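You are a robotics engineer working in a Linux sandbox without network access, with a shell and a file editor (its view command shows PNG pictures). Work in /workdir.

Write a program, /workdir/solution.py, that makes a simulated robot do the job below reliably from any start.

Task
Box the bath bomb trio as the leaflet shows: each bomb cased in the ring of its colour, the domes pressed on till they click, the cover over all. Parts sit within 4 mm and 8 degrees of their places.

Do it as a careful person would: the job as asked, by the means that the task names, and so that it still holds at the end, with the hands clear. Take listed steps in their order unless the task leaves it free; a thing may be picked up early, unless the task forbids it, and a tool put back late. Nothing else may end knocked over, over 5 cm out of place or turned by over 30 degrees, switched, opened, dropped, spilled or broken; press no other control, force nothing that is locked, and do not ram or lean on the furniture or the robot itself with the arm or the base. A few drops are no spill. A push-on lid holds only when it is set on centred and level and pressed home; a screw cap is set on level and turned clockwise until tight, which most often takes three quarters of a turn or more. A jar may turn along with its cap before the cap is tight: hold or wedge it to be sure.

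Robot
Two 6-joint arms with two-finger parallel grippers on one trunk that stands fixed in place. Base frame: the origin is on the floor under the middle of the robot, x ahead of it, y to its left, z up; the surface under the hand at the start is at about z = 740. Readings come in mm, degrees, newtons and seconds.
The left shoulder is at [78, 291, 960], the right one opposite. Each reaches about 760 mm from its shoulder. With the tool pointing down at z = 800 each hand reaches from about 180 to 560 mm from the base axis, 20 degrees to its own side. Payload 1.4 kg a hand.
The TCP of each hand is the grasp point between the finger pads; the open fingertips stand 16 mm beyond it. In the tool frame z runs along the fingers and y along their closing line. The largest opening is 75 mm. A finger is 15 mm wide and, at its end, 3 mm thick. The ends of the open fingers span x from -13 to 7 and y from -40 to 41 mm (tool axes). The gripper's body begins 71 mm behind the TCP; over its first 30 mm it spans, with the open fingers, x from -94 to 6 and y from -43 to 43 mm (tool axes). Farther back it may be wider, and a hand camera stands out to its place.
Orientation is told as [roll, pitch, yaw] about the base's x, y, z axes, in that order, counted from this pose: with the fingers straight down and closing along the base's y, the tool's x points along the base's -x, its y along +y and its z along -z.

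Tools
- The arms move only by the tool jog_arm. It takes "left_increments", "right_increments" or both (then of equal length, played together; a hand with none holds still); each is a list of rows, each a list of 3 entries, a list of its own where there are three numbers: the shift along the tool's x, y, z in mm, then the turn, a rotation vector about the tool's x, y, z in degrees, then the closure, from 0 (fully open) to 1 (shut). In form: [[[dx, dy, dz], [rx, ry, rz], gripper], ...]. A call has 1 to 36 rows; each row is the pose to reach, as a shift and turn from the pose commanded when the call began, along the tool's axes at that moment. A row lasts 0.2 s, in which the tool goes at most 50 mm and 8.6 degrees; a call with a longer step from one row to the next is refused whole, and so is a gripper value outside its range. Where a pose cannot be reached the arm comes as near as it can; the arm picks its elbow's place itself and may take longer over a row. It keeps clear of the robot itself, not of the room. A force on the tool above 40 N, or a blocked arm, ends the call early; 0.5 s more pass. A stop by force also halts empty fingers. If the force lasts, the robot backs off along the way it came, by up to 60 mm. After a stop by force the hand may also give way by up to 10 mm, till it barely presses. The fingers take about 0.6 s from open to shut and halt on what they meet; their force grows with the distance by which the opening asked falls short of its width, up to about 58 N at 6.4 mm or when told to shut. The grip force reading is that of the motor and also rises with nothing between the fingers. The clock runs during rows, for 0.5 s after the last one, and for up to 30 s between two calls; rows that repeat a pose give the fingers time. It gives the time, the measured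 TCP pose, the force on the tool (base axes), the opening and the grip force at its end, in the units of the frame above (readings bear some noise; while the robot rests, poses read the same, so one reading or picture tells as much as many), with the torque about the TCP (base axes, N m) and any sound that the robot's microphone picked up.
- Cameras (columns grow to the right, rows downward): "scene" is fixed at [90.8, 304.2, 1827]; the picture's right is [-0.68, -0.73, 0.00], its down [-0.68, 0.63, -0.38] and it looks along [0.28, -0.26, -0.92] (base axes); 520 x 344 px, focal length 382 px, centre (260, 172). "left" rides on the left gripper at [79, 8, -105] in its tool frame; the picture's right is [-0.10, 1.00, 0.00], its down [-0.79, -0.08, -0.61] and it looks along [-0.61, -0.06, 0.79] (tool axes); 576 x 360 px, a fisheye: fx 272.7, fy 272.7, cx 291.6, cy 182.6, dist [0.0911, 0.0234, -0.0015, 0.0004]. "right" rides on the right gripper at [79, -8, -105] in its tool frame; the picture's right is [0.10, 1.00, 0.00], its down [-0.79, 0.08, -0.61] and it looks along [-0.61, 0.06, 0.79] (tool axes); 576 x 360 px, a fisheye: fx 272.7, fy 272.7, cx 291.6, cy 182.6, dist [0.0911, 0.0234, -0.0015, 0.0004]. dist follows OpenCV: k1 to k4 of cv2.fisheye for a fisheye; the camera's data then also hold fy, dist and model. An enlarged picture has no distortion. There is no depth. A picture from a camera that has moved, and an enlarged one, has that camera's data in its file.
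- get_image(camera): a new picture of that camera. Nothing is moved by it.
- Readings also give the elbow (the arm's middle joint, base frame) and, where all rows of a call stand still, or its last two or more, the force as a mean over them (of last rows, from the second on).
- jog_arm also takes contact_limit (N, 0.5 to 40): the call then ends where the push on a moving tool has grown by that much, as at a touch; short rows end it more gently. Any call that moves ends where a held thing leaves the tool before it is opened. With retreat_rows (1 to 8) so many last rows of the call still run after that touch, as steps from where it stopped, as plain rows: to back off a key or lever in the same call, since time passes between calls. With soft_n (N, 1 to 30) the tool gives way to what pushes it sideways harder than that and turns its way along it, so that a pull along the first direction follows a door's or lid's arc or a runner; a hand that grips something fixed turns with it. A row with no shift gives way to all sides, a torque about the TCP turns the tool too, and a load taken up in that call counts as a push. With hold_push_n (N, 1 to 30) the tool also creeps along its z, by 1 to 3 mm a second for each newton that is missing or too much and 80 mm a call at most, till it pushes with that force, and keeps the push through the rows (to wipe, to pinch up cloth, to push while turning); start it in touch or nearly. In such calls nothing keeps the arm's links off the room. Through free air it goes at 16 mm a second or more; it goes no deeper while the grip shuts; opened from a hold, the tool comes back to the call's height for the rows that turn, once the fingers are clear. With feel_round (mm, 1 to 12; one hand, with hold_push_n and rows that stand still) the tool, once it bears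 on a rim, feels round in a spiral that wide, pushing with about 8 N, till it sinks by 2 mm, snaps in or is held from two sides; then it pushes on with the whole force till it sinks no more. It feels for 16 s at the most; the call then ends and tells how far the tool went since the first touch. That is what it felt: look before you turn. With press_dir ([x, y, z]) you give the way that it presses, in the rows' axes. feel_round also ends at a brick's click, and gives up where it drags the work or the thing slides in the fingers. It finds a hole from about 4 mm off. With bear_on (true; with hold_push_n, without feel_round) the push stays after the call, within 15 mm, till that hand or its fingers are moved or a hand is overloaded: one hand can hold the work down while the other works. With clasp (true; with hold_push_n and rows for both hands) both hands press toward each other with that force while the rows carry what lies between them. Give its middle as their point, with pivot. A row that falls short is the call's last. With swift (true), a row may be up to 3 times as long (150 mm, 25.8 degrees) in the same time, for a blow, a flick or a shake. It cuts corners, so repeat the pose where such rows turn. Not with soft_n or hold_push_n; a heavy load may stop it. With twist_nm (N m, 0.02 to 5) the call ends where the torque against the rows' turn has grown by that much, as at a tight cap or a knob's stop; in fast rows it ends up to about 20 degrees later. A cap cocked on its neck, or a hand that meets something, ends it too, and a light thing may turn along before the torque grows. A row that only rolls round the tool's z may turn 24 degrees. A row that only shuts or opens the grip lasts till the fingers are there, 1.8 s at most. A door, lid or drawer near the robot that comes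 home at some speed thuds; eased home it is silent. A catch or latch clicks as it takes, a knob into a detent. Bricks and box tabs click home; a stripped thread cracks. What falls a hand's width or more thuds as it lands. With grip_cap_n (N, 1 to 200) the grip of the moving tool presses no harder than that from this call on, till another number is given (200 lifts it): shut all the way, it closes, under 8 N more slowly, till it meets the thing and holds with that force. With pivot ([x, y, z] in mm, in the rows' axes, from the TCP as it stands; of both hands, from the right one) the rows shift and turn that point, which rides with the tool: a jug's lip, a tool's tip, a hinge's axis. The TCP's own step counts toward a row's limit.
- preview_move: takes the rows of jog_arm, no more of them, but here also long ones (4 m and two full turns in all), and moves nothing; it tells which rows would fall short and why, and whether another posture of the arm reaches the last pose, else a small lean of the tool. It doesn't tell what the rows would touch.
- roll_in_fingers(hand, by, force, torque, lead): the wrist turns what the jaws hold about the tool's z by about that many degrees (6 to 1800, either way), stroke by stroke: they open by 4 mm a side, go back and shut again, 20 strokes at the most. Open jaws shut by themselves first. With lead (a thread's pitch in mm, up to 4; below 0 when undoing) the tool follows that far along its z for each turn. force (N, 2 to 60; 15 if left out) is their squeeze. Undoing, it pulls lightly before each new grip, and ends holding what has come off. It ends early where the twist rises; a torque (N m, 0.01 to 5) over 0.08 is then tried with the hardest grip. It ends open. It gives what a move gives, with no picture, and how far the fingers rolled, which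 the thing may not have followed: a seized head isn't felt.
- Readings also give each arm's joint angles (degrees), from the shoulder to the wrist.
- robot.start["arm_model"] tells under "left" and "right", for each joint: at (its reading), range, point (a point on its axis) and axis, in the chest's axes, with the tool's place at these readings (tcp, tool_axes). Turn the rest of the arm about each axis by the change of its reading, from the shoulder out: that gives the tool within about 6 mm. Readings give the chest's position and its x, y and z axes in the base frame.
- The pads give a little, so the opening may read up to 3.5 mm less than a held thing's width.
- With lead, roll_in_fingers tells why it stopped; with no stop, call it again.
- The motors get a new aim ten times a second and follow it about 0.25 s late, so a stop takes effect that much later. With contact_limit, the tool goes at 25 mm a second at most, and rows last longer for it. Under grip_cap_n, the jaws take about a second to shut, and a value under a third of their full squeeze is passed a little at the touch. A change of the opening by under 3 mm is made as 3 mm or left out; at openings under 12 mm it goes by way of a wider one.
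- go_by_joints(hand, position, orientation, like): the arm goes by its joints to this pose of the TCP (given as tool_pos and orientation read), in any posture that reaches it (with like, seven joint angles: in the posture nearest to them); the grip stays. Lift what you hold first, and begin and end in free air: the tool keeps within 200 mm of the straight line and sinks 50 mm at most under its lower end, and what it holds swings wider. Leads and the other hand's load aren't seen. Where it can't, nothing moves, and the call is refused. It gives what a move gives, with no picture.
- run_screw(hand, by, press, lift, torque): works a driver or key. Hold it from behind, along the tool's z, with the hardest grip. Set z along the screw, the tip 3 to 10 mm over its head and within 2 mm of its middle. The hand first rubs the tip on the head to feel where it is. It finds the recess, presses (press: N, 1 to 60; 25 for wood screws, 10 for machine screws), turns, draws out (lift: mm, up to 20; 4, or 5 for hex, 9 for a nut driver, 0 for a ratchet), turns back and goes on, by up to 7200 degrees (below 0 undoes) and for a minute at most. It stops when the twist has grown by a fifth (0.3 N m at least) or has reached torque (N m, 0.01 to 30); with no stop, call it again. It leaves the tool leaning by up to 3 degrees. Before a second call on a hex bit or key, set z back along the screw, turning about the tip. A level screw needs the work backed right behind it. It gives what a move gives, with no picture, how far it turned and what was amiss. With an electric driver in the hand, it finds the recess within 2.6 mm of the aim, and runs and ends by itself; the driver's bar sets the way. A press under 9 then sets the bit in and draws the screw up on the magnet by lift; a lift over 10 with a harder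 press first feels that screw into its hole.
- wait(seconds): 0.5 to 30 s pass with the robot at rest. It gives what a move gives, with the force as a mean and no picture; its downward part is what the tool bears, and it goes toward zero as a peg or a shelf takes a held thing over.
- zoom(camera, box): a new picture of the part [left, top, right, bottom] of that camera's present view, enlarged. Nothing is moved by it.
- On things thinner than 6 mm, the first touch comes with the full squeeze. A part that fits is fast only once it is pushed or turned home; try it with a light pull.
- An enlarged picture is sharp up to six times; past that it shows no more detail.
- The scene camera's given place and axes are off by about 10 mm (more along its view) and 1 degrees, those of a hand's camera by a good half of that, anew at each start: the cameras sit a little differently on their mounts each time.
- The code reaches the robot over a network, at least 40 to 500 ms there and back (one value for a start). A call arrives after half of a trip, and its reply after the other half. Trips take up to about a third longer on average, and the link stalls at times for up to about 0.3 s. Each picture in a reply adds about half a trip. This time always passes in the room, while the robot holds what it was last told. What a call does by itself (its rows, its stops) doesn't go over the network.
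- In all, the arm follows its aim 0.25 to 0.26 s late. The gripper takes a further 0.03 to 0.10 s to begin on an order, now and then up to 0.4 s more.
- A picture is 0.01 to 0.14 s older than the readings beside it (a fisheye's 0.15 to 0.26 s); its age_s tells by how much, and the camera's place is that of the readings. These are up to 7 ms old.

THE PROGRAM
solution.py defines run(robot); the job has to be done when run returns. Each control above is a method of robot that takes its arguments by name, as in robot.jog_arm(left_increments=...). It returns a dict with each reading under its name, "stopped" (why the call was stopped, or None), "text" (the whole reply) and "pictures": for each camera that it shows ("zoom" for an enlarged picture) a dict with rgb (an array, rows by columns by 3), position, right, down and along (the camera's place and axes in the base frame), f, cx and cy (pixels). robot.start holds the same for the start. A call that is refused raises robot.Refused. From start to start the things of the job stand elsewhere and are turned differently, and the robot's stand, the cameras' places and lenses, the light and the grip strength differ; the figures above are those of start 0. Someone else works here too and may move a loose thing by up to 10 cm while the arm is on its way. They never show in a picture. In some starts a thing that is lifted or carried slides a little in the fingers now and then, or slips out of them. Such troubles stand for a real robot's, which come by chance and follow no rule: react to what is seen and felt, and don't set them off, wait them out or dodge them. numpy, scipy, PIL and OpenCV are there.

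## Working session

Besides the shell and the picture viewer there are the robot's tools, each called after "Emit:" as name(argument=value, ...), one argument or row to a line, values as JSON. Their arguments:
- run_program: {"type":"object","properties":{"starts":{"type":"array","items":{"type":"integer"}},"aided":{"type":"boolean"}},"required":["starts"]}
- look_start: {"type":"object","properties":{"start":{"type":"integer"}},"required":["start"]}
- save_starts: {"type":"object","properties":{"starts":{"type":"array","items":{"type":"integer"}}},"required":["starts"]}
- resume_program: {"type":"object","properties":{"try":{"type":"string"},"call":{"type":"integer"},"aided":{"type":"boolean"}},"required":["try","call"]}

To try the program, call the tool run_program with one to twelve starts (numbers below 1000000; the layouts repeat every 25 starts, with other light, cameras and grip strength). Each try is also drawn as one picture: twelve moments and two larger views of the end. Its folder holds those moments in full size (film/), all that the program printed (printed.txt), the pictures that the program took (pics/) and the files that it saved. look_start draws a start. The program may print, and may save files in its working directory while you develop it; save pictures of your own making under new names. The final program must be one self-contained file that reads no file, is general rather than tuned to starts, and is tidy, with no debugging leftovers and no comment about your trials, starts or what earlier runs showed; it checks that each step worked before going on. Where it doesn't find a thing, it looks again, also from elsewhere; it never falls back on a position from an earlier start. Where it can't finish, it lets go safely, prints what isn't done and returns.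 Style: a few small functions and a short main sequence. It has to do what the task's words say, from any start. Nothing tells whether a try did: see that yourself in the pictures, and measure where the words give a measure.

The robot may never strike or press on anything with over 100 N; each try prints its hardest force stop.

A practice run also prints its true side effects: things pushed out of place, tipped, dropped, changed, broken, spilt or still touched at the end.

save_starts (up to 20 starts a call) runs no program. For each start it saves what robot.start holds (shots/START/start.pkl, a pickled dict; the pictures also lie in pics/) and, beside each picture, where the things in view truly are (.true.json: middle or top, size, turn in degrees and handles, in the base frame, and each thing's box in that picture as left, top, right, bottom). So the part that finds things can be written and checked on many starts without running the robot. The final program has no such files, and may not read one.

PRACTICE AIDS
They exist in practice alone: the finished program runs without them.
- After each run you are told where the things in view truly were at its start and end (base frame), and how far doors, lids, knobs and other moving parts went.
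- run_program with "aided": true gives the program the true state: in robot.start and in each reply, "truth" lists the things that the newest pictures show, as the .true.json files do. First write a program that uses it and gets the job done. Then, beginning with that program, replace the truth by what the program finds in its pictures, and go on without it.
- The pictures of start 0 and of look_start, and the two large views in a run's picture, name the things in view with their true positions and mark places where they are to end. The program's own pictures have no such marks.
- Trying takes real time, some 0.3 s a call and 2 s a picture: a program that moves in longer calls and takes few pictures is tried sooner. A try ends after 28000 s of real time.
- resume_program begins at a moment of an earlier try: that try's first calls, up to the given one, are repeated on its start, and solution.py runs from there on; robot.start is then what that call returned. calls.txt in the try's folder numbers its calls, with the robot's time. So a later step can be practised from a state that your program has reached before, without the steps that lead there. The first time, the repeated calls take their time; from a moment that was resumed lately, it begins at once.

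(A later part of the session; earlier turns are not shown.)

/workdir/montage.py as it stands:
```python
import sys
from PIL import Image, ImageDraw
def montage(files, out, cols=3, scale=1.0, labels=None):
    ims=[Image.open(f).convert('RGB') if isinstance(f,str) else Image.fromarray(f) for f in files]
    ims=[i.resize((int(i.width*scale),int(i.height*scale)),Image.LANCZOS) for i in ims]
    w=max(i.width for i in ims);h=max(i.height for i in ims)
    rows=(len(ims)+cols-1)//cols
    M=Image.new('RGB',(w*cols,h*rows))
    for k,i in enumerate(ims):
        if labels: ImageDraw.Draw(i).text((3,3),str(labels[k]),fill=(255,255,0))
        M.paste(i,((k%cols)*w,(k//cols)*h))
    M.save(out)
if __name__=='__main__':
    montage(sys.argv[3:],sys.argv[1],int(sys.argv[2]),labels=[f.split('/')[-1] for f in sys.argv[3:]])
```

View /workdir/v/m.png

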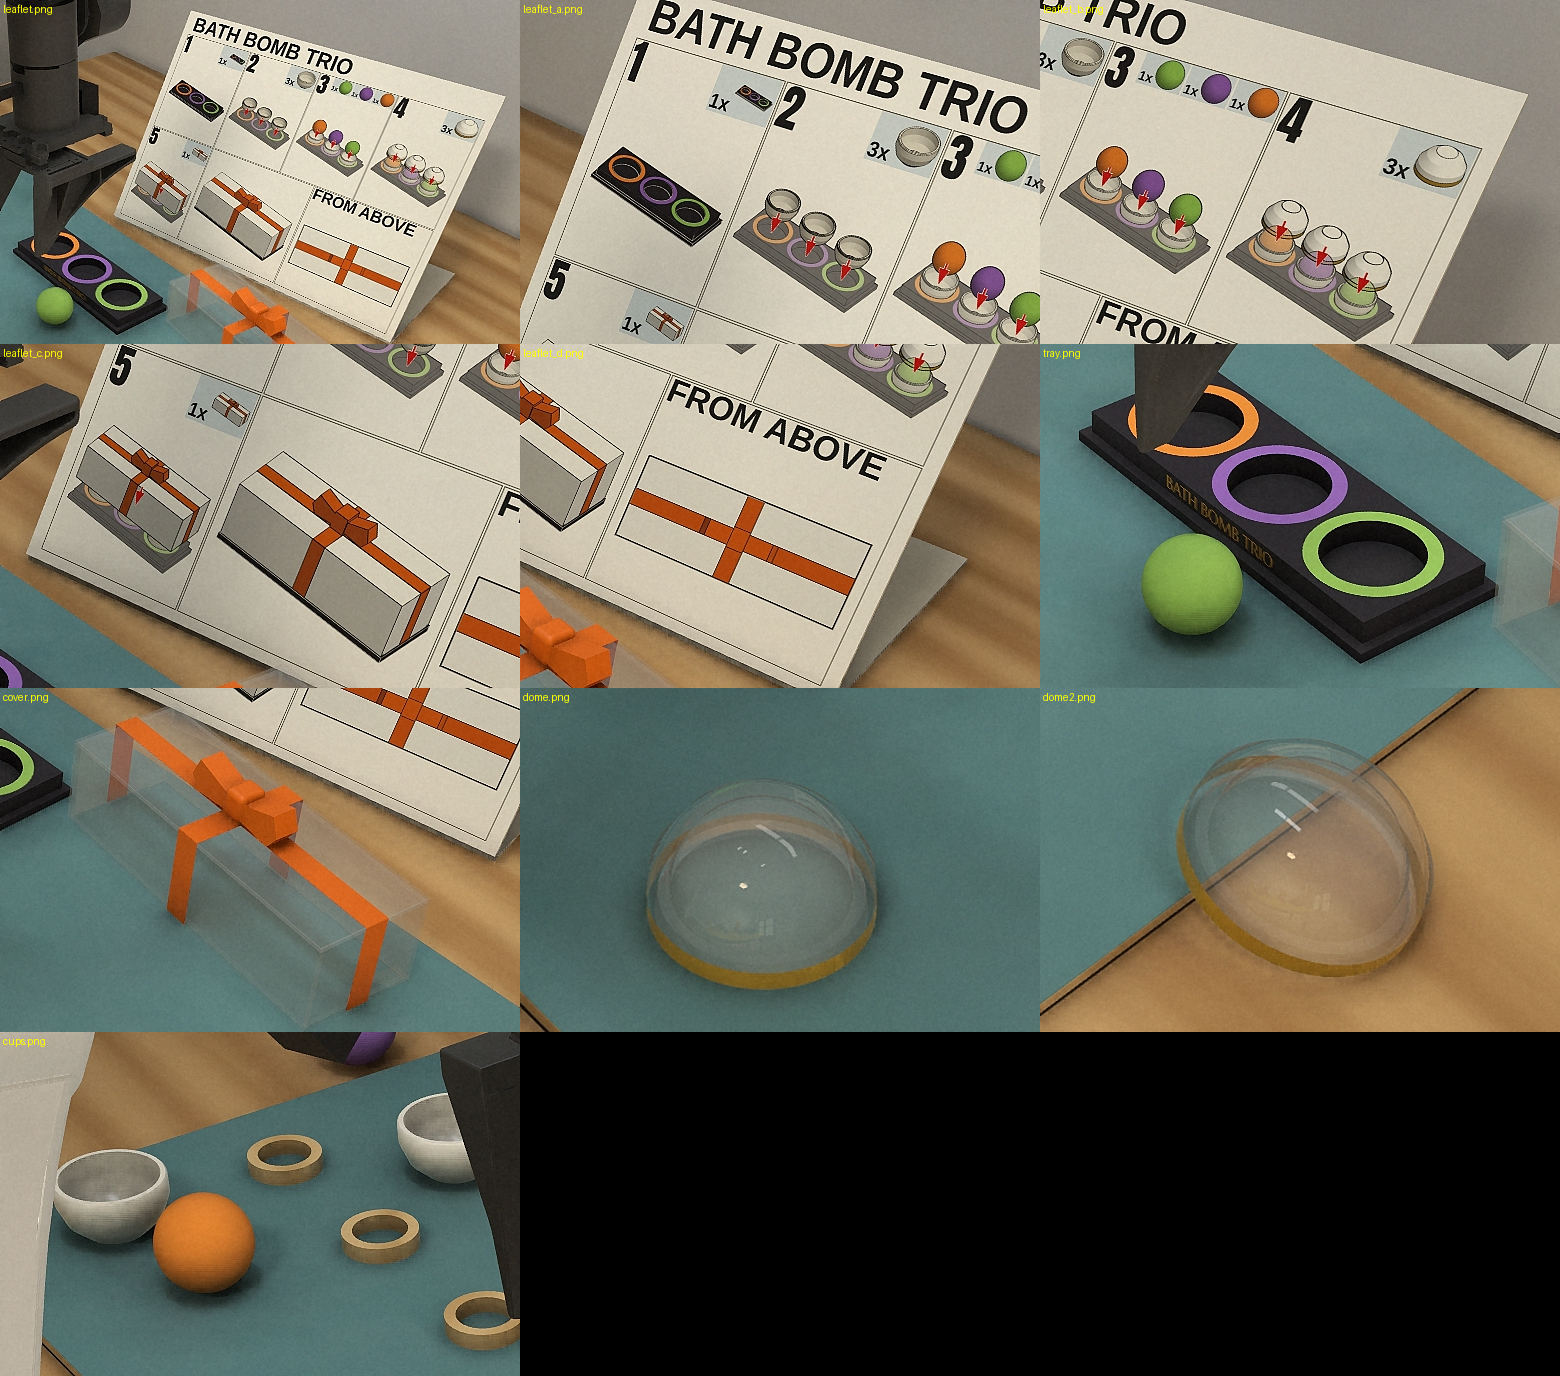

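View /workdir/runs/003_start22/film.png

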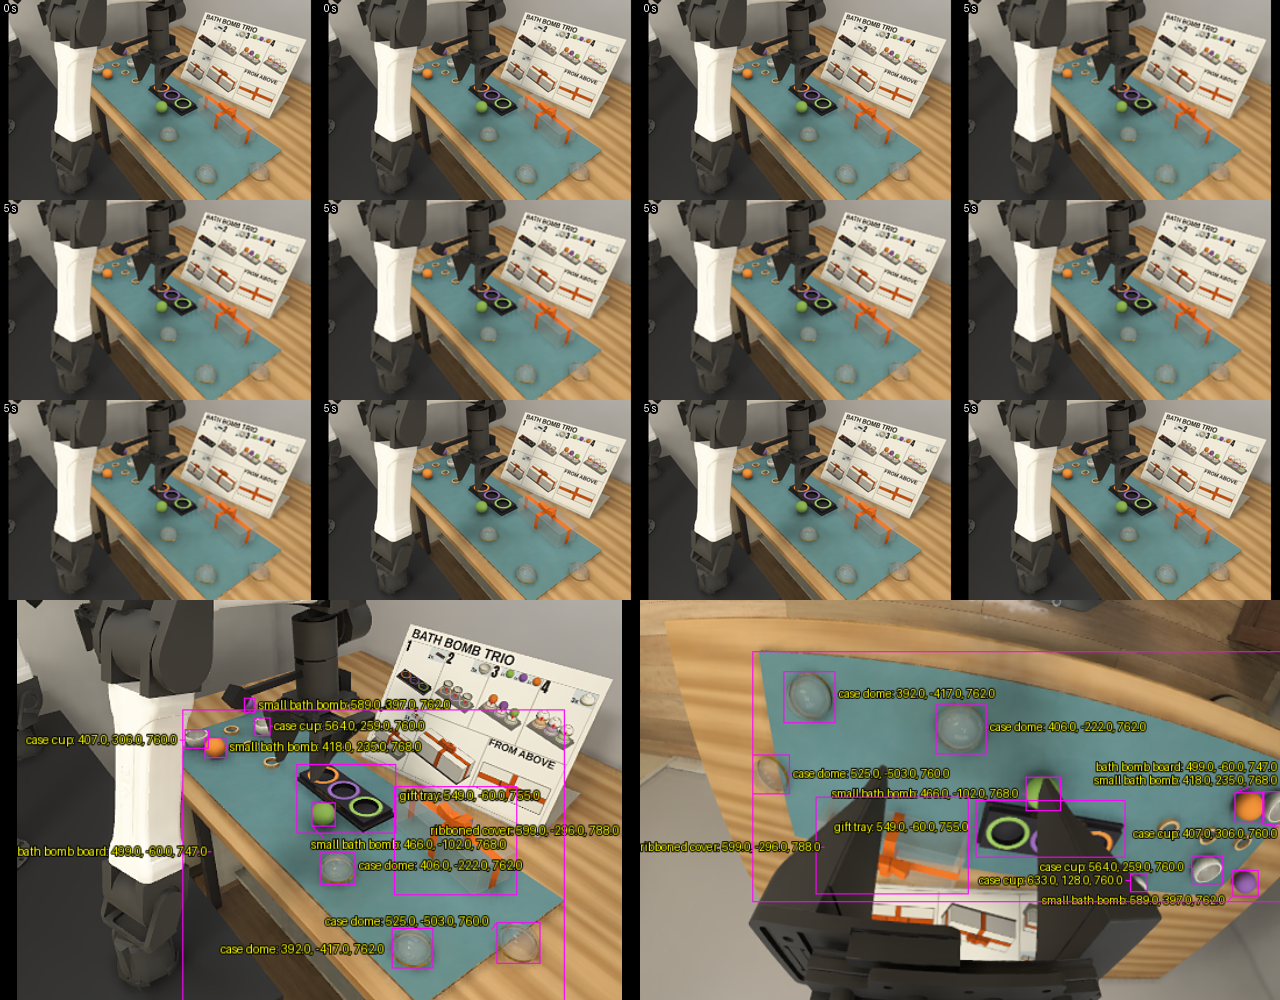

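```bash
cd /workdir; python3 - <<'E'
import pickle,numpy as np,json
np.set_printoptions(precision=3,suppress=True,linewidth=200)
for s in range(25):
    d=pickle.load(open(f'shots/{s}/start.pkl','rb'))
    p=d['pictures']
    print(s,d['chest position'],d['chest axes'][0],'L',d['left_tool_pos'],d['left_orientation'],'R',d['right_tool_pos'],d['right_orientation'],'scene',p['scene']['position'],p['scene']['f'],'f',p['left']['f'],p['right']['f'],p['left']['cx'],p['left']['cy'],p['left']['rgb'].shape)
for s in (0,5,18):
    d=pickle.load(open(f'shots/{s}/start.pkl','rb'))
    print(d['arm_model']['left']); print(d['pictures']['left']['dist'],d['pictures']['right']['dist'])
E
python3 - <<'E'
from montage import montage
montage([f'/workdir/shots/{s}/pics/000_{c}.png' for s in (3,7,16,18,20,24) for c in ('right','left')],'/workdir/v/m0.png',4,scale=0.85)
E
```

```text
0 [-0.1, 0.0, 960.0] [1.0, 0.0004, 0.0] L [295.3, 155.9, 1012.7] [-1.5, -0.2, -0.5] R [318.0, -106.8, 964.2] [-0.4, -1.0, 0.9] scene [  90.8  304.2 1827. ] 381.5 f 272.7 272.7 291.6 182.6 (360, 576, 3)
1 [0.0, 0.1, 960.1] [1.0, 0.0, 0.0] L [331.9, 220.9, 999.1] [0.0, -1.0, -0.4] R [313.5, -111.4, 965.3] [1.4, -0.4, 0.9] scene [ -50.  -707.2 1943.8] 472.6 f 272.7 272.7 291.6 182.6 (360, 576, 3)
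2 [-0.0, 0.0, 960.1] [1.0, 0.0, 0.0] L [251.5, 476.1, 1003.1] [-0.5, 0.3, 0.9] R [270.8, -446.9, 961.4] [0.3, 2.0, -0.6] scene [  77.6 -688.3 1948.6] 472.6 f 272.7 272.7 291.6 182.6 (360, 576, 3)
3 [-0.0, 0.0, 960.0] [1.0, 0.0004, 0.0] L [317.5, 240.4, 1028.4] [-1.5, -1.8, -0.5] R [300.7, -387.8, 961.2] [-0.3, 2.3, -0.6] scene [   3.4  894.6 1299.1] 472.6 f 272.7 272.7 291.6 182.6 (360, 576, 3)
4 [-0.2, 0.0, 960.0] [1.0, 0.0, 0.0] L [300.8, 356.1, 998.3] [0.5, -0.8, -1.2] R [269.8, -5.5, 966.5] [1.3, 0.3, 1.2] scene [   35.6 -1360.7  1765.4] 472.6 f 272.7 272.7 291.6 182.6 (360, 576, 3)
5 [-0.1, 0.1, 960.1] [1.0, 0.0, 0.0] L [275.3, 442.1, 960.6] [-0.3, 1.7, 1.0] R [248.0, -484.9, 961.0] [0.2, 0.6, -0.7] scene [-149.   908.3 2252.1] 472.6 f 272.7 272.7 291.6 182.6 (360, 576, 3)
6 [-0.1, -0.1, 959.9] [1.0, 0.0, 0.0] L [277.0, 193.4, 1020.8] [0.4, -1.2, -0.5] R [271.1, -55.9, 964.6] [0.0, -1.5, 0.9] scene [   1.5  713.9 1407.9] 472.6 f 272.7 272.7 291.6 182.6 (360, 576, 3)
7 [-0.1, 0.1, 959.9] [1.0, 0.0, 0.0] L [275.1, 438.2, 988.6] [0.2, 1.9, 0.9] R [294.2, -156.7, 993.4] [1.3, -0.5, 0.8] scene [ 145.5  454.6 1757.5] 433.4 f 272.7 272.7 291.6 182.6 (360, 576, 3)
8 [0.0, -0.1, 960.1] [1.0, 0.0004, 0.0] L [332.1, 262.6, 963.2] [-0.4, -0.6, -0.3] R [270.8, -35.0, 964.4] [0.3, -0.8, 1.2] scene [  91.   794.1 1403.2] 383.2 f 272.7 272.7 291.6 182.6 (360, 576, 3)
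9 [-0.0, -0.3, 960.0] [1.0, 0.0004, 0.0] L [312.3, 245.5, 964.3] [0.2, -0.7, -0.5] R [294.2, -401.2, 962.5] [1.0, 1.7, -0.7] scene [-1026.1 -1510.6  1764.9] 472.6 f 272.7 272.7 291.6 182.6 (360, 576, 3)
10 [-0.0, 0.0, 960.1] [1.0, 0.0004, 0.0] L [325.8, 226.2, 964.0] [0.2, -0.5, -0.6] R [292.1, -405.3, 961.2] [0.5, 1.7, -0.7] scene [  81.6 -844.  1791.4] 472.6 f 272.7 272.7 291.6 182.6 (360, 576, 3)
11 [-0.1, -0.0, 959.9] [1.0, 0.0004, 0.0] L [324.2, 233.1, 1006.5] [0.5, -1.2, -0.6] R [282.4, -428.2, 997.2] [0.0, 1.5, -0.7] scene [-242.4  871.2 2233.2] 472.6 f 272.7 272.7 291.6 182.6 (360, 576, 3)
12 [0.0, 0.0, 959.9] [1.0, 0.0, 0.0] L [322.3, 235.4, 1012.8] [0.2, -1.1, -0.4] R [283.1, -426.8, 959.3] [-0.1, 1.6, -0.9] scene [  63.8 -360.2 1703.1] 323.2 f 272.7 272.7 291.6 182.6 (360, 576, 3)
13 [0.1, -0.0, 960.1] [1.0, 0.0004, 0.0] L [230.5, 491.8, 962.2] [-0.3, 2.0, 0.6] R [322.5, -91.4, 964.9] [0.1, -1.2, 1.1] scene [ 351.5  779.  1521.5] 416.5 f 272.7 272.7 291.6 182.6 (360, 576, 3)
14 [-0.1, 0.2, 960.0] [1.0, 0.0004, 0.0] L [338.3, 210.1, 964.5] [0.1, -1.1, -0.5] R [291.1, -408.1, 962.2] [0.8, 1.4, -0.7] scene [ -150.4 -1057.7  2107.7] 472.6 f 272.7 272.7 291.6 182.6 (360, 576, 3)
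15 [0.0, -0.2, 959.9] [1.0, 0.0, 0.0] L [322.4, 232.4, 964.0] [0.4, -0.6, -0.4] R [269.4, -58.4, 963.3] [-0.3, -1.2, 1.0] scene [-221.3  965.  2225.4] 472.6 f 272.7 272.7 291.6 182.6 (360, 576, 3)
16 [-0.1, 0.1, 959.9] [1.0, 0.0004, 0.0] L [292.0, 272.4, 962.5] [0.7, -1.0, -0.1] R [266.4, -44.4, 964.6] [1.0, 0.3, 1.1] scene [   45.8 -1072.4  1248.6] 472.6 f 272.7 272.7 291.6 182.6 (360, 576, 3)
17 [0.0, 0.0, 960.2] [1.0, 0.0004, 0.0] L [339.7, 208.7, 964.2] [0.7, -0.9, -0.5] R [269.2, -28.6, 965.8] [1.2, 0.1, 1.1] scene [  98.9 -817.1 1443.4] 421.4 f 272.7 272.7 291.6 182.6 (360, 576, 3)
18 [0.2, -0.2, 960.0] [1.0, 0.0, 0.0] L [258.5, 459.9, 962.7] [-0.2, 1.9, 0.9] R [259.7, -461.5, 985.2] [0.5, 1.6, -0.8] scene [ 172.2  505.8 1674.6] 335.4 f 272.7 272.7 291.6 182.6 (360, 576, 3)
19 [-0.2, -0.1, 960.1] [1.0, 0.0, 0.0] L [329.8, 223.2, 962.1] [0.5, -1.0, -0.6] R [319.3, -90.7, 963.9] [1.4, -0.2, 1.1] scene [ 179.4   24.1 1899.1] 471.7 f 272.7 272.7 291.6 182.6 (360, 576, 3)
20 [0.0, 0.1, 960.0] [1.0, 0.0, 0.0] L [272.6, 46.9, 964.8] [0.0, -1.6, -1.0] R [304.9, -253.6, 1028.5] [0.5, -0.7, 0.5] scene [ 164.3 -981.3 1392.2] 352.1 f 272.7 272.7 291.6 182.6 (360, 576, 3)
21 [0.0, -0.1, 959.8] [1.0, 0.0004, 0.0] L [337.7, 209.6, 964.7] [0.0, -0.7, -0.4] R [282.9, -420.8, 962.5] [1.1, 1.6, -0.7] scene [ 166.1 -608.  1703. ] 329.1 f 272.7 272.7 291.6 182.6 (360, 576, 3)
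22 [0.0, 0.1, 960.0] [1.0, 0.0, 0.0] L [270.7, 447.1, 960.8] [-0.4, 1.7, 0.7] R [335.6, -206.8, 989.2] [1.1, -0.3, 0.4] scene [ -24.3 -748.8 1390.9] 472.6 f 272.7 272.7 291.6 182.6 (360, 576, 3)
23 [-0.2, -0.2, 959.9] [1.0, 0.0, 0.0] L [222.2, 508.5, 961.3] [0.4, 0.6, 0.9] R [292.1, -414.5, 960.7] [-0.2, 1.9, -0.7] scene [ 150.8 -598.9 1554.2] 367.0 f 272.7 272.7 291.6 182.6 (360, 576, 3)
24 [-0.1, -0.0, 960.0] [1.0, 0.0004, 0.0] L [242.5, 487.4, 961.6] [0.0, 1.3, 1.0] R [277.0, -439.5, 961.6] [0.1, 1.8, -0.9] scene [ 251.5  624.5 1666.1] 416.6 f 272.7 272.7 291.6 182.6 (360, 576, 3)
{'at': [26.71, 8.91, 0.0, 87.51, 82.73, 88.73, 26.2], 'range': [[-148.0, 173.0], [-88.0, 118.0], [0.0, 0.0], [2.0, 175.0], [-88.0, 88.0], [2.0, 178.0], [-118.0, 118.0]], 'point': [[60.0, 300.0, -40.9], [77.9, 291.0, 0.0], [77.9, 291.0, 0.0], [114.4, 272.6, 260.8], [337.9, 160.2, 293.0], [374.1, 141.9, 219.6], [339.0, 158.7, 183.8]], 'axis': [[0.0, 0.0, -1.0], [0.4495, 0.8933, 0.0], [0.0, 0.0, 0.0], [0.4495, 0.8933, 0.0], [0.4495, 0.8933, 0.0], [0.8932, -0.4494, 0.0148], [-0.0033, 0.0265, 0.9996]], 'slides': [False, False, False, False, False, False, False], 'tcp': [295.4, 155.7, 52.7], 'tool_axes': [[-1.0, 0.009, -0.0035], [0.0091, 0.9996, -0.0265], [0.0033, -0.0265, -0.9996]]}
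[ 0.091  0.023 -0.002  0.   ] [ 0.091  0.023 -0.002  0.   ]
{'at': [-28.54, 6.94, 0.0, 101.94, 72.79, 90.54, -27.56], 'range': [[-148.0, 173.0], [-88.0, 118.0], [0.0, 0.0], [2.0, 175.0], [-88.0, 88.0], [2.0, 178.0], [-118.0, 118.0]], 'point': [[60.0, 300.0, -40.9], [77.6, 309.5, 0.0], [77.6, 309.5, 0.0], [105.6, 324.8, 262.1], [326.3, 444.8, 239.6], [359.1, 462.7, 164.4], [323.3, 443.6, 130.3]], 'axis': [[0.0, 0.0, -1.0], [-0.4778, 0.8784, 0.0], [0.0, 0.0, 0.0], [-0.4778, 0.8784, 0.0], [-0.4778, 0.8784, 0.0], [0.8781, 0.4776, -0.0291], [0.0301, 0.0056, 0.9995]], 'slides': [False, False, False, False, False, False, False], 'tcp': [275.4, 442.1, 0.7], 'tool_axes': [[-0.9994, -0.0169, 0.0302], [-0.0171, 0.9998, -0.0051], [-0.0301, -0.0056, -0.9995]]}
[ 0.091  0.023 -0.002  0.   ] [ 0.091  0.023 -0.002  0.   ]
{'at': [-33.05, 5.77, 0.0, 102.81, 73.1, 90.87, -32.14], 'range': [[-148.0, 173.0], [-88.0, 118.0], [0.0, 0.0], [2.0, 175.0], [-88.0, 88.0], [2.0, 178.0], [-118.0, 118.0]], 'point': [[60.0, 300.0, -40.9], [76.8, 310.9, 0.0], [76.8, 310.9, 0.0], [99.0, 325.4, 262.7], [309.7, 462.4, 241.5], [341.0, 482.8, 166.4], [306.7, 461.1, 132.2]], 'axis': [[0.0, 0.0, -1.0], [-0.5453, 0.8382, 0.0], [0.0, 0.0, 0.0], [-0.5453, 0.8382, 0.0], [-0.5453, 0.8382, 0.0], [0.8379, 0.5451, -0.0293], [0.0328, 0.0032, 0.9995]], 'slides': [False, False, False, False, False, False, False], 'tcp': [258.5, 460.0, 2.7], 'tool_axes': [[-0.9993, -0.0156, 0.0329], [-0.0157, 0.9999, -0.0027], [-0.0328, -0.0032, -0.9995]]}
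[ 0.091  0.023 -0.002  0.   ] [ 0.091  0.023 -0.002  0.   ]
```

View /workdir/v/m0.png

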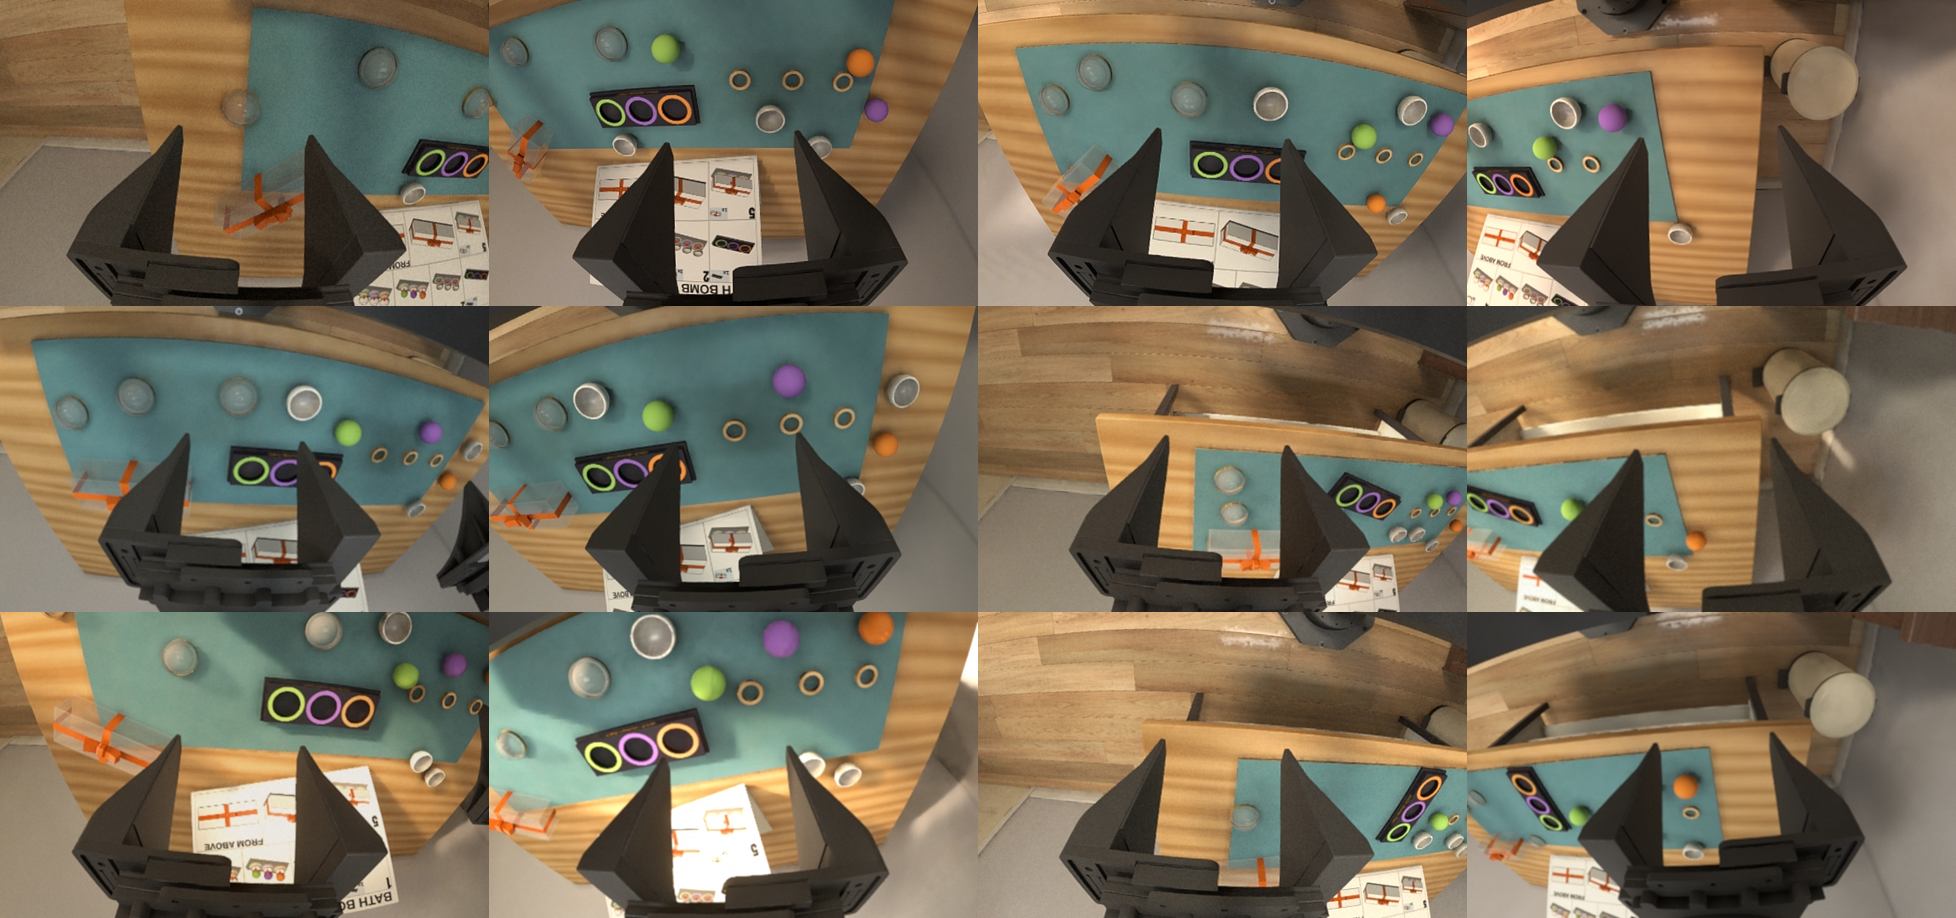

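```bash
cd /workdir; cat > kin.py <<'E'
import numpy as np
from scipy.spatial.transform import Rotation as Rot
SIDE={'left':1,'right':-1}
def rx(a): c,s=np.cos(np.radians(a)),np.sin(np.radians(a)); return np.array([[1,0,0],[0,c,-s],[0,s,c]])
def ry(a): c,s=np.cos(np.radians(a)),np.sin(np.radians(a)); return np.array([[c,0,s],[0,1,0],[-s,0,c]])
def rz(a): c,s=np.cos(np.radians(a)),np.sin(np.radians(a)); return np.array([[c,-s,0],[s,c,0],[0,0,1]])
DOWN=np.diag([-1.,1,-1])
def rpy2R(o): return rz(o[2])@ry(o[1])@rx(o[0])@DOWN
def R2rpy(R): return Rot.from_matrix(R@DOWN).as_euler('xyz',degrees=True)
def six(q): return np.array([q[0],q[1],q[3],q[4],q[5],q[6]],float)
def fk(hand,q,full=False,P=(20,264,60,245,74,44,167)):
    s=SIDE[hand]
    R0=rz(-s*q[0]); p0=np.array([60,300*s,960.]); p1=p0+R0@[P[0],0,0]
    R1=R0@ry(q[1]); p2=p1+R1@[0,0,P[1]]
    R2=R1@ry(q[2]); p3=p2+R2@[-P[2],0,P[3]]
    R3=R2@ry(q[3]); p4=p3+R3@[0,0,P[4]]
    R4=R3@rx(-s*(q[4]-90)); R5=R4@rz(-s*q[5]); p=p4+R5@[P[5],0,P[6]]
    if full:
        return p,R5,np.array([p0,p1,p2,p3,p4,p4]),np.array([[0,0,-s],R0[:,1],R0[:,1],R0[:,1],-s*R3[:,0],-s*R4[:,2]])
    return p,R5
LO=np.array([-148,-88,2,-88,2,-118.]);HI=np.array([173,118,175,88,178,118.])
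def ik(hand,p,R):
    s=SIDE[hand]
    w=np.asarray(p,float)-R@[44,0,167]-[60,300*s,960]
    phi=np.degrees(np.arctan2(w[1],w[0]))
    M=rz(-phi)@R
    pitch,a,b=Rot.from_matrix(M).as_euler('YXZ',degrees=True)
    pitch%=360
    r=np.hypot(w[0],w[1])-20-74*np.sin(np.radians(pitch)); z=w[2]-74*np.cos(np.radians(pitch))
    d=np.hypot(r,z); L=np.hypot(60,245)
    c=(d*d-264**2-L*L)/(2*264*L)
    if abs(c)>1: return None
    e=np.arccos(c)
    q2=np.degrees(np.arctan2(r,z)-np.arctan2(L*np.sin(e),264+L*np.cos(e)))
    q3=np.degrees(e+np.arctan2(60,245))
    return np.array([-s*phi,q2,q3,pitch-q2-q3,90-s*a,-s*b])
E
python3 - <<'E'
import pickle,numpy as np
from kin import *
from scipy.optimize import least_squares
np.set_printoptions(precision=2,suppress=True,linewidth=200)
D=[]
for s in range(25):
    d=pickle.load(open(f'shots/{s}/start.pkl','rb'))
    for h in SIDE:
        m=d['arm_model'][h]; q=six(m['at'])
        p,R=fk(h,q)
        D.append((h,q,np.array(m['tcp'])+[0,0,960]))
        if s<4: print(p-np.array(m['tcp'])-[0,0,960],Rot.from_matrix(R.T@np.array(m['tool_axes']).T).as_rotvec(degrees=True),Rot.from_matrix(R.T@rpy2R(d[h+'_orientation'])).as_rotvec(degrees=True),ik(h,p,R)-q)
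        pic=d['pictures'][h]; Rt=rpy2R(d[h+'_orientation'])
        if s<3: print('  cam',Rt.T@(pic['position']-d[h+'_tool_pos']),Rt.T@pic['right'],Rt.T@pic['along'])
r=least_squares(lambda P:np.concatenate([fk(h,q,P=P)[0]-t for h,q,t in D]),[20,264,60,245,74,44,167]); print(r.x,np.abs(r.fun).max())
# reach with horizontal closing axis
print('max radial reach, rows: yaw from radial, cols: tilt')
tilts=[-50,-40,-30,-20,-10,0,10,20,30,40,45,50]
print('    ',tilts)
for psi in range(0,181,15):
    row=[]
    for t in tilts:
        R=rz(psi)@ry(-t)@DOWN
        best=0
        for r in range(300,760,2):
            q=ik('left',[60+r,300,770],R)
            if q is not None and (q>LO).all() and (q<HI).all() and q[2]>30: best=r
        row.append(best)
    print(psi,row)
E
```

```text
[ 0.   -0.03 -0.74] [ 0.  0. -0.] [-0.01  0.   -0.02] [-0.  0.  0. -0.  0.  0.]
  cam [  78.63    8.26 -105.13] [-0.1  1.   0. ] [-0.61 -0.06  0.79]
[ 0.03 -0.03 -0.69] [-0.01 -0.01 -0.  ] [ 0.   -0.04  0.02] [ 0. -0.  0.  0.  0.  0.]
  cam [  79.69   -7.96 -105.65] [0.1 1.  0. ] [-0.61  0.06  0.79]
[ 0.04 -0.01 -0.72] [ 0.   -0.01 -0.  ] [-0.03  0.01  0.04] [ 0. -0.  0.  0.  0. -0.]
  cam [  79.73    7.23 -105.01] [-0.1  1.   0. ] [-0.61 -0.06  0.79]
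[ 0.02 -0.01 -0.7 ] [ 0. -0. -0.] [-0.04  0.   -0.04] [ 0. -0.  0. -0.  0. -0.]
  cam [  78.54   -7.77 -105.77] [0.1 1.  0. ] [-0.61  0.06  0.79]
[ 0.02  0.02 -0.65] [ 0. -0.  0.] [ 0.03 -0.01 -0.02] [ 0.  0.  0.  0. -0. -0.]
  cam [  78.12    8.2  -105.17] [-0.1  1.  -0. ] [-0.61 -0.06  0.79]
[-0.05  0.05 -0.7 ] [ 0.  0. -0.] [-0.01 -0.03 -0.02] [ 0.  0. -0.  0.  0. -0.]
  cam [  80.34   -7.55 -105.3 ] [0.1 1.  0. ] [-0.61  0.06  0.79]
[-0.01 -0.02 -0.67] [-0.    0.   -0.01] [-0.05 -0.03  0.  ] [-0. -0.  0.  0.  0. -0.]
[-0.04  0.07 -0.67] [ 0. -0. -0.] [ 0.01  0.04 -0.03] [ 0.  0.  0. -0.  0. -0.]
[ 20.05 263.98  60.05 244.94  74.12  44.   166.22] 0.07545380401285229
max radial reach, rows: yaw from radial, cols: tilt
     [-50, -40, -30, -20, -10, 0, 10, 20, 30, 40, 45, 50]
0 [0, 302, 352, 402, 444, 484, 526, 568, 610, 650, 670, 686]
15 [0, 308, 358, 406, 446, 484, 526, 568, 608, 646, 664, 682]
30 [0, 324, 372, 418, 454, 488, 526, 564, 600, 634, 650, 666]
45 [302, 352, 396, 434, 464, 496, 526, 556, 586, 614, 628, 640]
60 [346, 392, 430, 456, 480, 504, 526, 548, 568, 586, 594, 602]
75 [410, 444, 466, 484, 500, 514, 526, 538, 546, 550, 552, 554]
90 [478, 494, 506, 516, 522, 526, 528, 526, 522, 514, 510, 504]
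105 [544, 548, 550, 548, 544, 538, 528, 516, 500, 0, 0, 0]
120 [612, 604, 594, 582, 566, 548, 308, 0, 0, 0, 0, 0]
135 [334, 336, 318, 0, 0, 0, 0, 0, 0, 0, 0, 0]
150 [0, 0, 0, 0, 0, 0, 0, 0, 0, 0, 0, 0]
165 [0, 0, 0, 0, 0, 0, 0, 0, 0, 0, 0, 0]
180 [0, 0, 0, 0, 0, 0, 0, 0, 0, 0, 0, 0]
```

```bash
cd /workdir; sed -i 's/P=(20,264,60,245,74,44,167)/P=(20,264,60,245,74.1,44,166.2)/; s/R@\[44,0,167\]/R@[44,0,166.2]/; s/74\*np/74.1*np/g' kin.py
cat > solution.py <<'E'
import sys,time,pickle; sys.path.insert(0,'/workdir')
import numpy as np
from kin import *
np.set_printoptions(precision=2,suppress=True,linewidth=200)
def run(robot):
    t=time.time()
    def show(tag,r,h='left'):
        nonlocal t
        print(tag,'real %.2f'%(time.time()-t),'t',r.get('time'),r.get(h+'_tool_pos'),r.get(h+'_orientation'),r.get(h+'_force'),r.get(h+'_joint angles'),r.get('stopped'),list(r.get('pictures',{}))); t=time.time()
    print([a for a in dir(robot) if not a.startswith('_')])
    r=robot.go_by_joints(hand='left',position=[400,200,900],orientation=[0,0,0]); show('go',r); print(r['text']); print(r.keys())
    r=robot.wait(seconds=1); show('wait',r); print(r['text'])
    r=robot.jog_arm(left_increments=[[[0,0,0],[0,0,0],0]]); show('jog0',r); print(r['text']); print(r.keys())
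    for i in range(8):
        r=robot.jog_arm(left_increments=[[[1,0,0],[0,0,0],0]]); show('x+1',r)
    for i in range(8):
        r=robot.jog_arm(left_increments=[[[-1,0,0],[0,0,0],0]]); show('x-1',r)
    for i in range(8):
        r=robot.jog_arm(left_increments=[[[0,1,0],[0,0,0],0]]); show('y+1',r)
    for i in range(8):
        r=robot.jog_arm(left_increments=[[[0,-1,0],[0,0,0],0]]); show('y-1',r)
    for i in range(6):
        r=robot.jog_arm(left_increments=[[[0,0,2],[0,0,0],0]]); show('z+2',r)
    for i in range(6):
        r=robot.jog_arm(left_increments=[[[0,0,-2],[0,0,0],0]]); show('z-2',r)
    r=robot.get_image(camera='left'); show('img',r); print(r['text']); print(r.keys())
    r=robot.zoom(camera='left',box=[200,100,392,220]); show('zoom',r); print(r['text']); print({k:(v.shape if k=='rgb' else v) for k,v in r['pictures']['zoom'].items()})
    r=robot.zoom(camera='left',box=[0,0,192,120]); show('zoom',r); print(r['text']); print({k:(v.shape if k=='rgb' else v) for k,v in r['pictures']['zoom'].items()})
    r=robot.zoom(camera='left',box=[0,0,576,360]); show('zoom',r); print(r['text']); print({k:(v.shape if k=='rgb' else v) for k,v in r['pictures']['zoom'].items()})
    r=robot.preview_move(left_increments=[[[-300,0,0],[0,0,0],0]]); show('prev',r); print(r['text']); print(r.keys())
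E
```

```text
(no output)
```

Emit:
run_program(
  starts=[22],
  aided=true,
)

```text
start 22: the program ran to its end; ended at 49 s after 52 calls; force stops 0; side effects: none; picture: runs/004_start22/film.png
truly, at the start (base frame, mm): gift tray middle [549.0, -60.0, 755.0], turned -90.0 degrees; case cup middle [633.0, 128.0, 760.0], turned 8.0 degrees; small bath bomb middle [418.0, 235.0, 768.0], turned 89.0 degrees; case cup middle [564.0, 259.0, 760.0], turned -141.0 degrees; small bath bomb middle [589.0, 397.0, 762.0], turned -6.0 degrees; case cup middle [407.0, 306.0, 760.0], turned 30.0 degrees; small bath bomb middle [466.0, -102.0, 768.0], turned 114.0 degrees; ribboned cover middle [599.0, -296.0, 788.0], turned -96.0 degrees; case dome middle [406.0, -222.0, 762.0], turned -95.0 degrees; case dome middle [525.0, -503.0, 760.0], turned -159.0 degrees; case dome middle [392.0, -417.0, 762.0], turned -64.0 degrees; bath bomb board middle [499.0, -60.0, 747.0], turned -90.0 degrees
truly, at the end (base frame, mm): gift tray middle [549.0, -60.0, 755.0], turned -90.0 degrees; case cup middle [633.0, 128.0, 760.0], turned 8.0 degrees; small bath bomb middle [418.0, 235.0, 768.0], turned 89.0 degrees; case cup middle [564.0, 259.0, 760.0], turned -141.0 degrees; small bath bomb middle [589.0, 397.0, 762.0], turned -6.0 degrees; case cup middle [407.0, 306.0, 760.0], turned 30.0 degrees; small bath bomb middle [466.0, -102.0, 768.0], turned 114.0 degrees; ribboned cover middle [599.0, -296.0, 788.0], turned -96.0 degrees; case dome middle [406.0, -222.0, 762.0], turned -95.0 degrees; case dome middle [525.0, -503.0, 760.0], turned -159.0 degrees; case dome middle [392.0, -417.0, 762.0], turned -64.0 degrees; bath bomb board middle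 [499.0, -60.0, 747.0], turned -90.0 degrees
6, 89.8, 14.1] None []
z+2 real 0.85 t 39.9 [399.3, 201.6, 901.2] [-0.4, -0.5, -0.2] [-2.4, 1.4, 2.6] [14.3, 28.5, 0.0, 86.7, 64.2, 89.8, 14.1] None []
z+2 real 1.21 t 40.9 [401.4, 201.0, 899.8] [-0.5, -0.9, -0.2] [0.2, 1.6, 3.4] [14.3, 28.7, 0.0, 86.7, 63.6, 89.8, 14.1] None []
z-2 real 0.75 t 42.0 [401.5, 200.9, 899.7] [-0.5, -1.0, -0.2] [-0.4, 1.4, 2.6] [14.4, 28.7, 0.0, 86.7, 63.5, 89.8, 14.1] None []
z-2 real 0.91 t 42.9 [401.4, 200.9, 899.6] [-0.5, -0.9, -0.2] [-1.9, 0.5, 1.8] [14.4, 28.7, 0.0, 86.7, 63.6, 89.8, 14.1] None []
z-2 real 0.88 t 43.9 [401.4, 200.9, 899.6] [-0.5, -0.9, -0.3] [-3.0, 1.1, 0.6] [14.4, 28.7, 0.0, 86.7, 63.6, 89.8, 14.1] None []
z-2 real 1.00 t 44.9 [401.3, 200.9, 899.7] [-0.5, -0.9, -0.3] [-2.7, 1.6, 0.5] [14.4, 28.7, 0.0, 86.7, 63.6, 89.8, 14.1] None []
z-2 real 0.97 t 45.8 [401.2, 200.9, 899.7] [-0.4, -0.9, -0.3] [-4.7, 2.2, -1.0] [14.4, 28.7, 0.0, 86.7, 63.7, 89.8, 14.1] None []
z-2 real 1.35 t 46.8 [400.6, 201.0, 900.0] [-0.4, -0.7, -0.3] [-5.4, 1.3, -2.7] [14.4, 28.7, 0.0, 86.7, 63.8, 89.8, 14.1] None []
img real 1.65 t None None None None None None ['left']
taken
dict_keys(['stopped', 'text', 'taken', 'truth', 'pictures'])
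zoom real 1.27 t None None None None None None ['zoom']
2.85 times; it has an f, cx and cy of its own
{'position': array([ 320.1,  210.5, 1004. ]), 'right': array([ 0.1 ,  0.99, -0.01]), 'down': array([ 0.78, -0.08,  0.62]), 'along': array([ 0.62, -0.07, -0.78]), 'f': 776.2, 'cx': 273.8, 'cy': 356.8, 'age_s': 0.197, 'rgb': (576, 576, 3)}
zoom real 1.41 t None None None None None None ['zoom']
1.63 times; it has an f, cx and cy of its own
{'position': array([ 320.1,  210.5, 1004. ]), 'right': array([ 0.1 ,  0.99, -0.01]), 'down': array([ 0.78, -0.08,  0.62]), 'along': array([ 0.62, -0.07, -0.78]), 'f': 444.5, 'cx': 745.8, 'cy': 574.8, 'age_s': 0.208, 'rgb': (576, 576, 3)}
zoom real 1.39 t None None None None None None ['zoom']
0.64 times; it has an f, cx and cy of its own
{'position': array([ 320.1,  210.5, 1004. ]), 'right': array([ 0.1 ,  0.99, -0.01]), 'down': array([ 0.78, -0.08,  0.62]), 'along': array([ 0.62, -0.07, -0.78]), 'f': 175.4, 'cx': 294.2, 'cy': 291.2, 'age_s': 0.223, 'rgb': (576, 576, 3)}
prev real 0.47 t None None None None None None []
left hand would fall short: row 1 (row 1: joint 4 at its end (1 is at the shoulder); short by 195.0 mm and 0.0 degrees; no clear posture reaches the last pose from here)
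dict_keys(['stopped', 'text', 'left hand would fall short', 'truth', 'pictures'])
```

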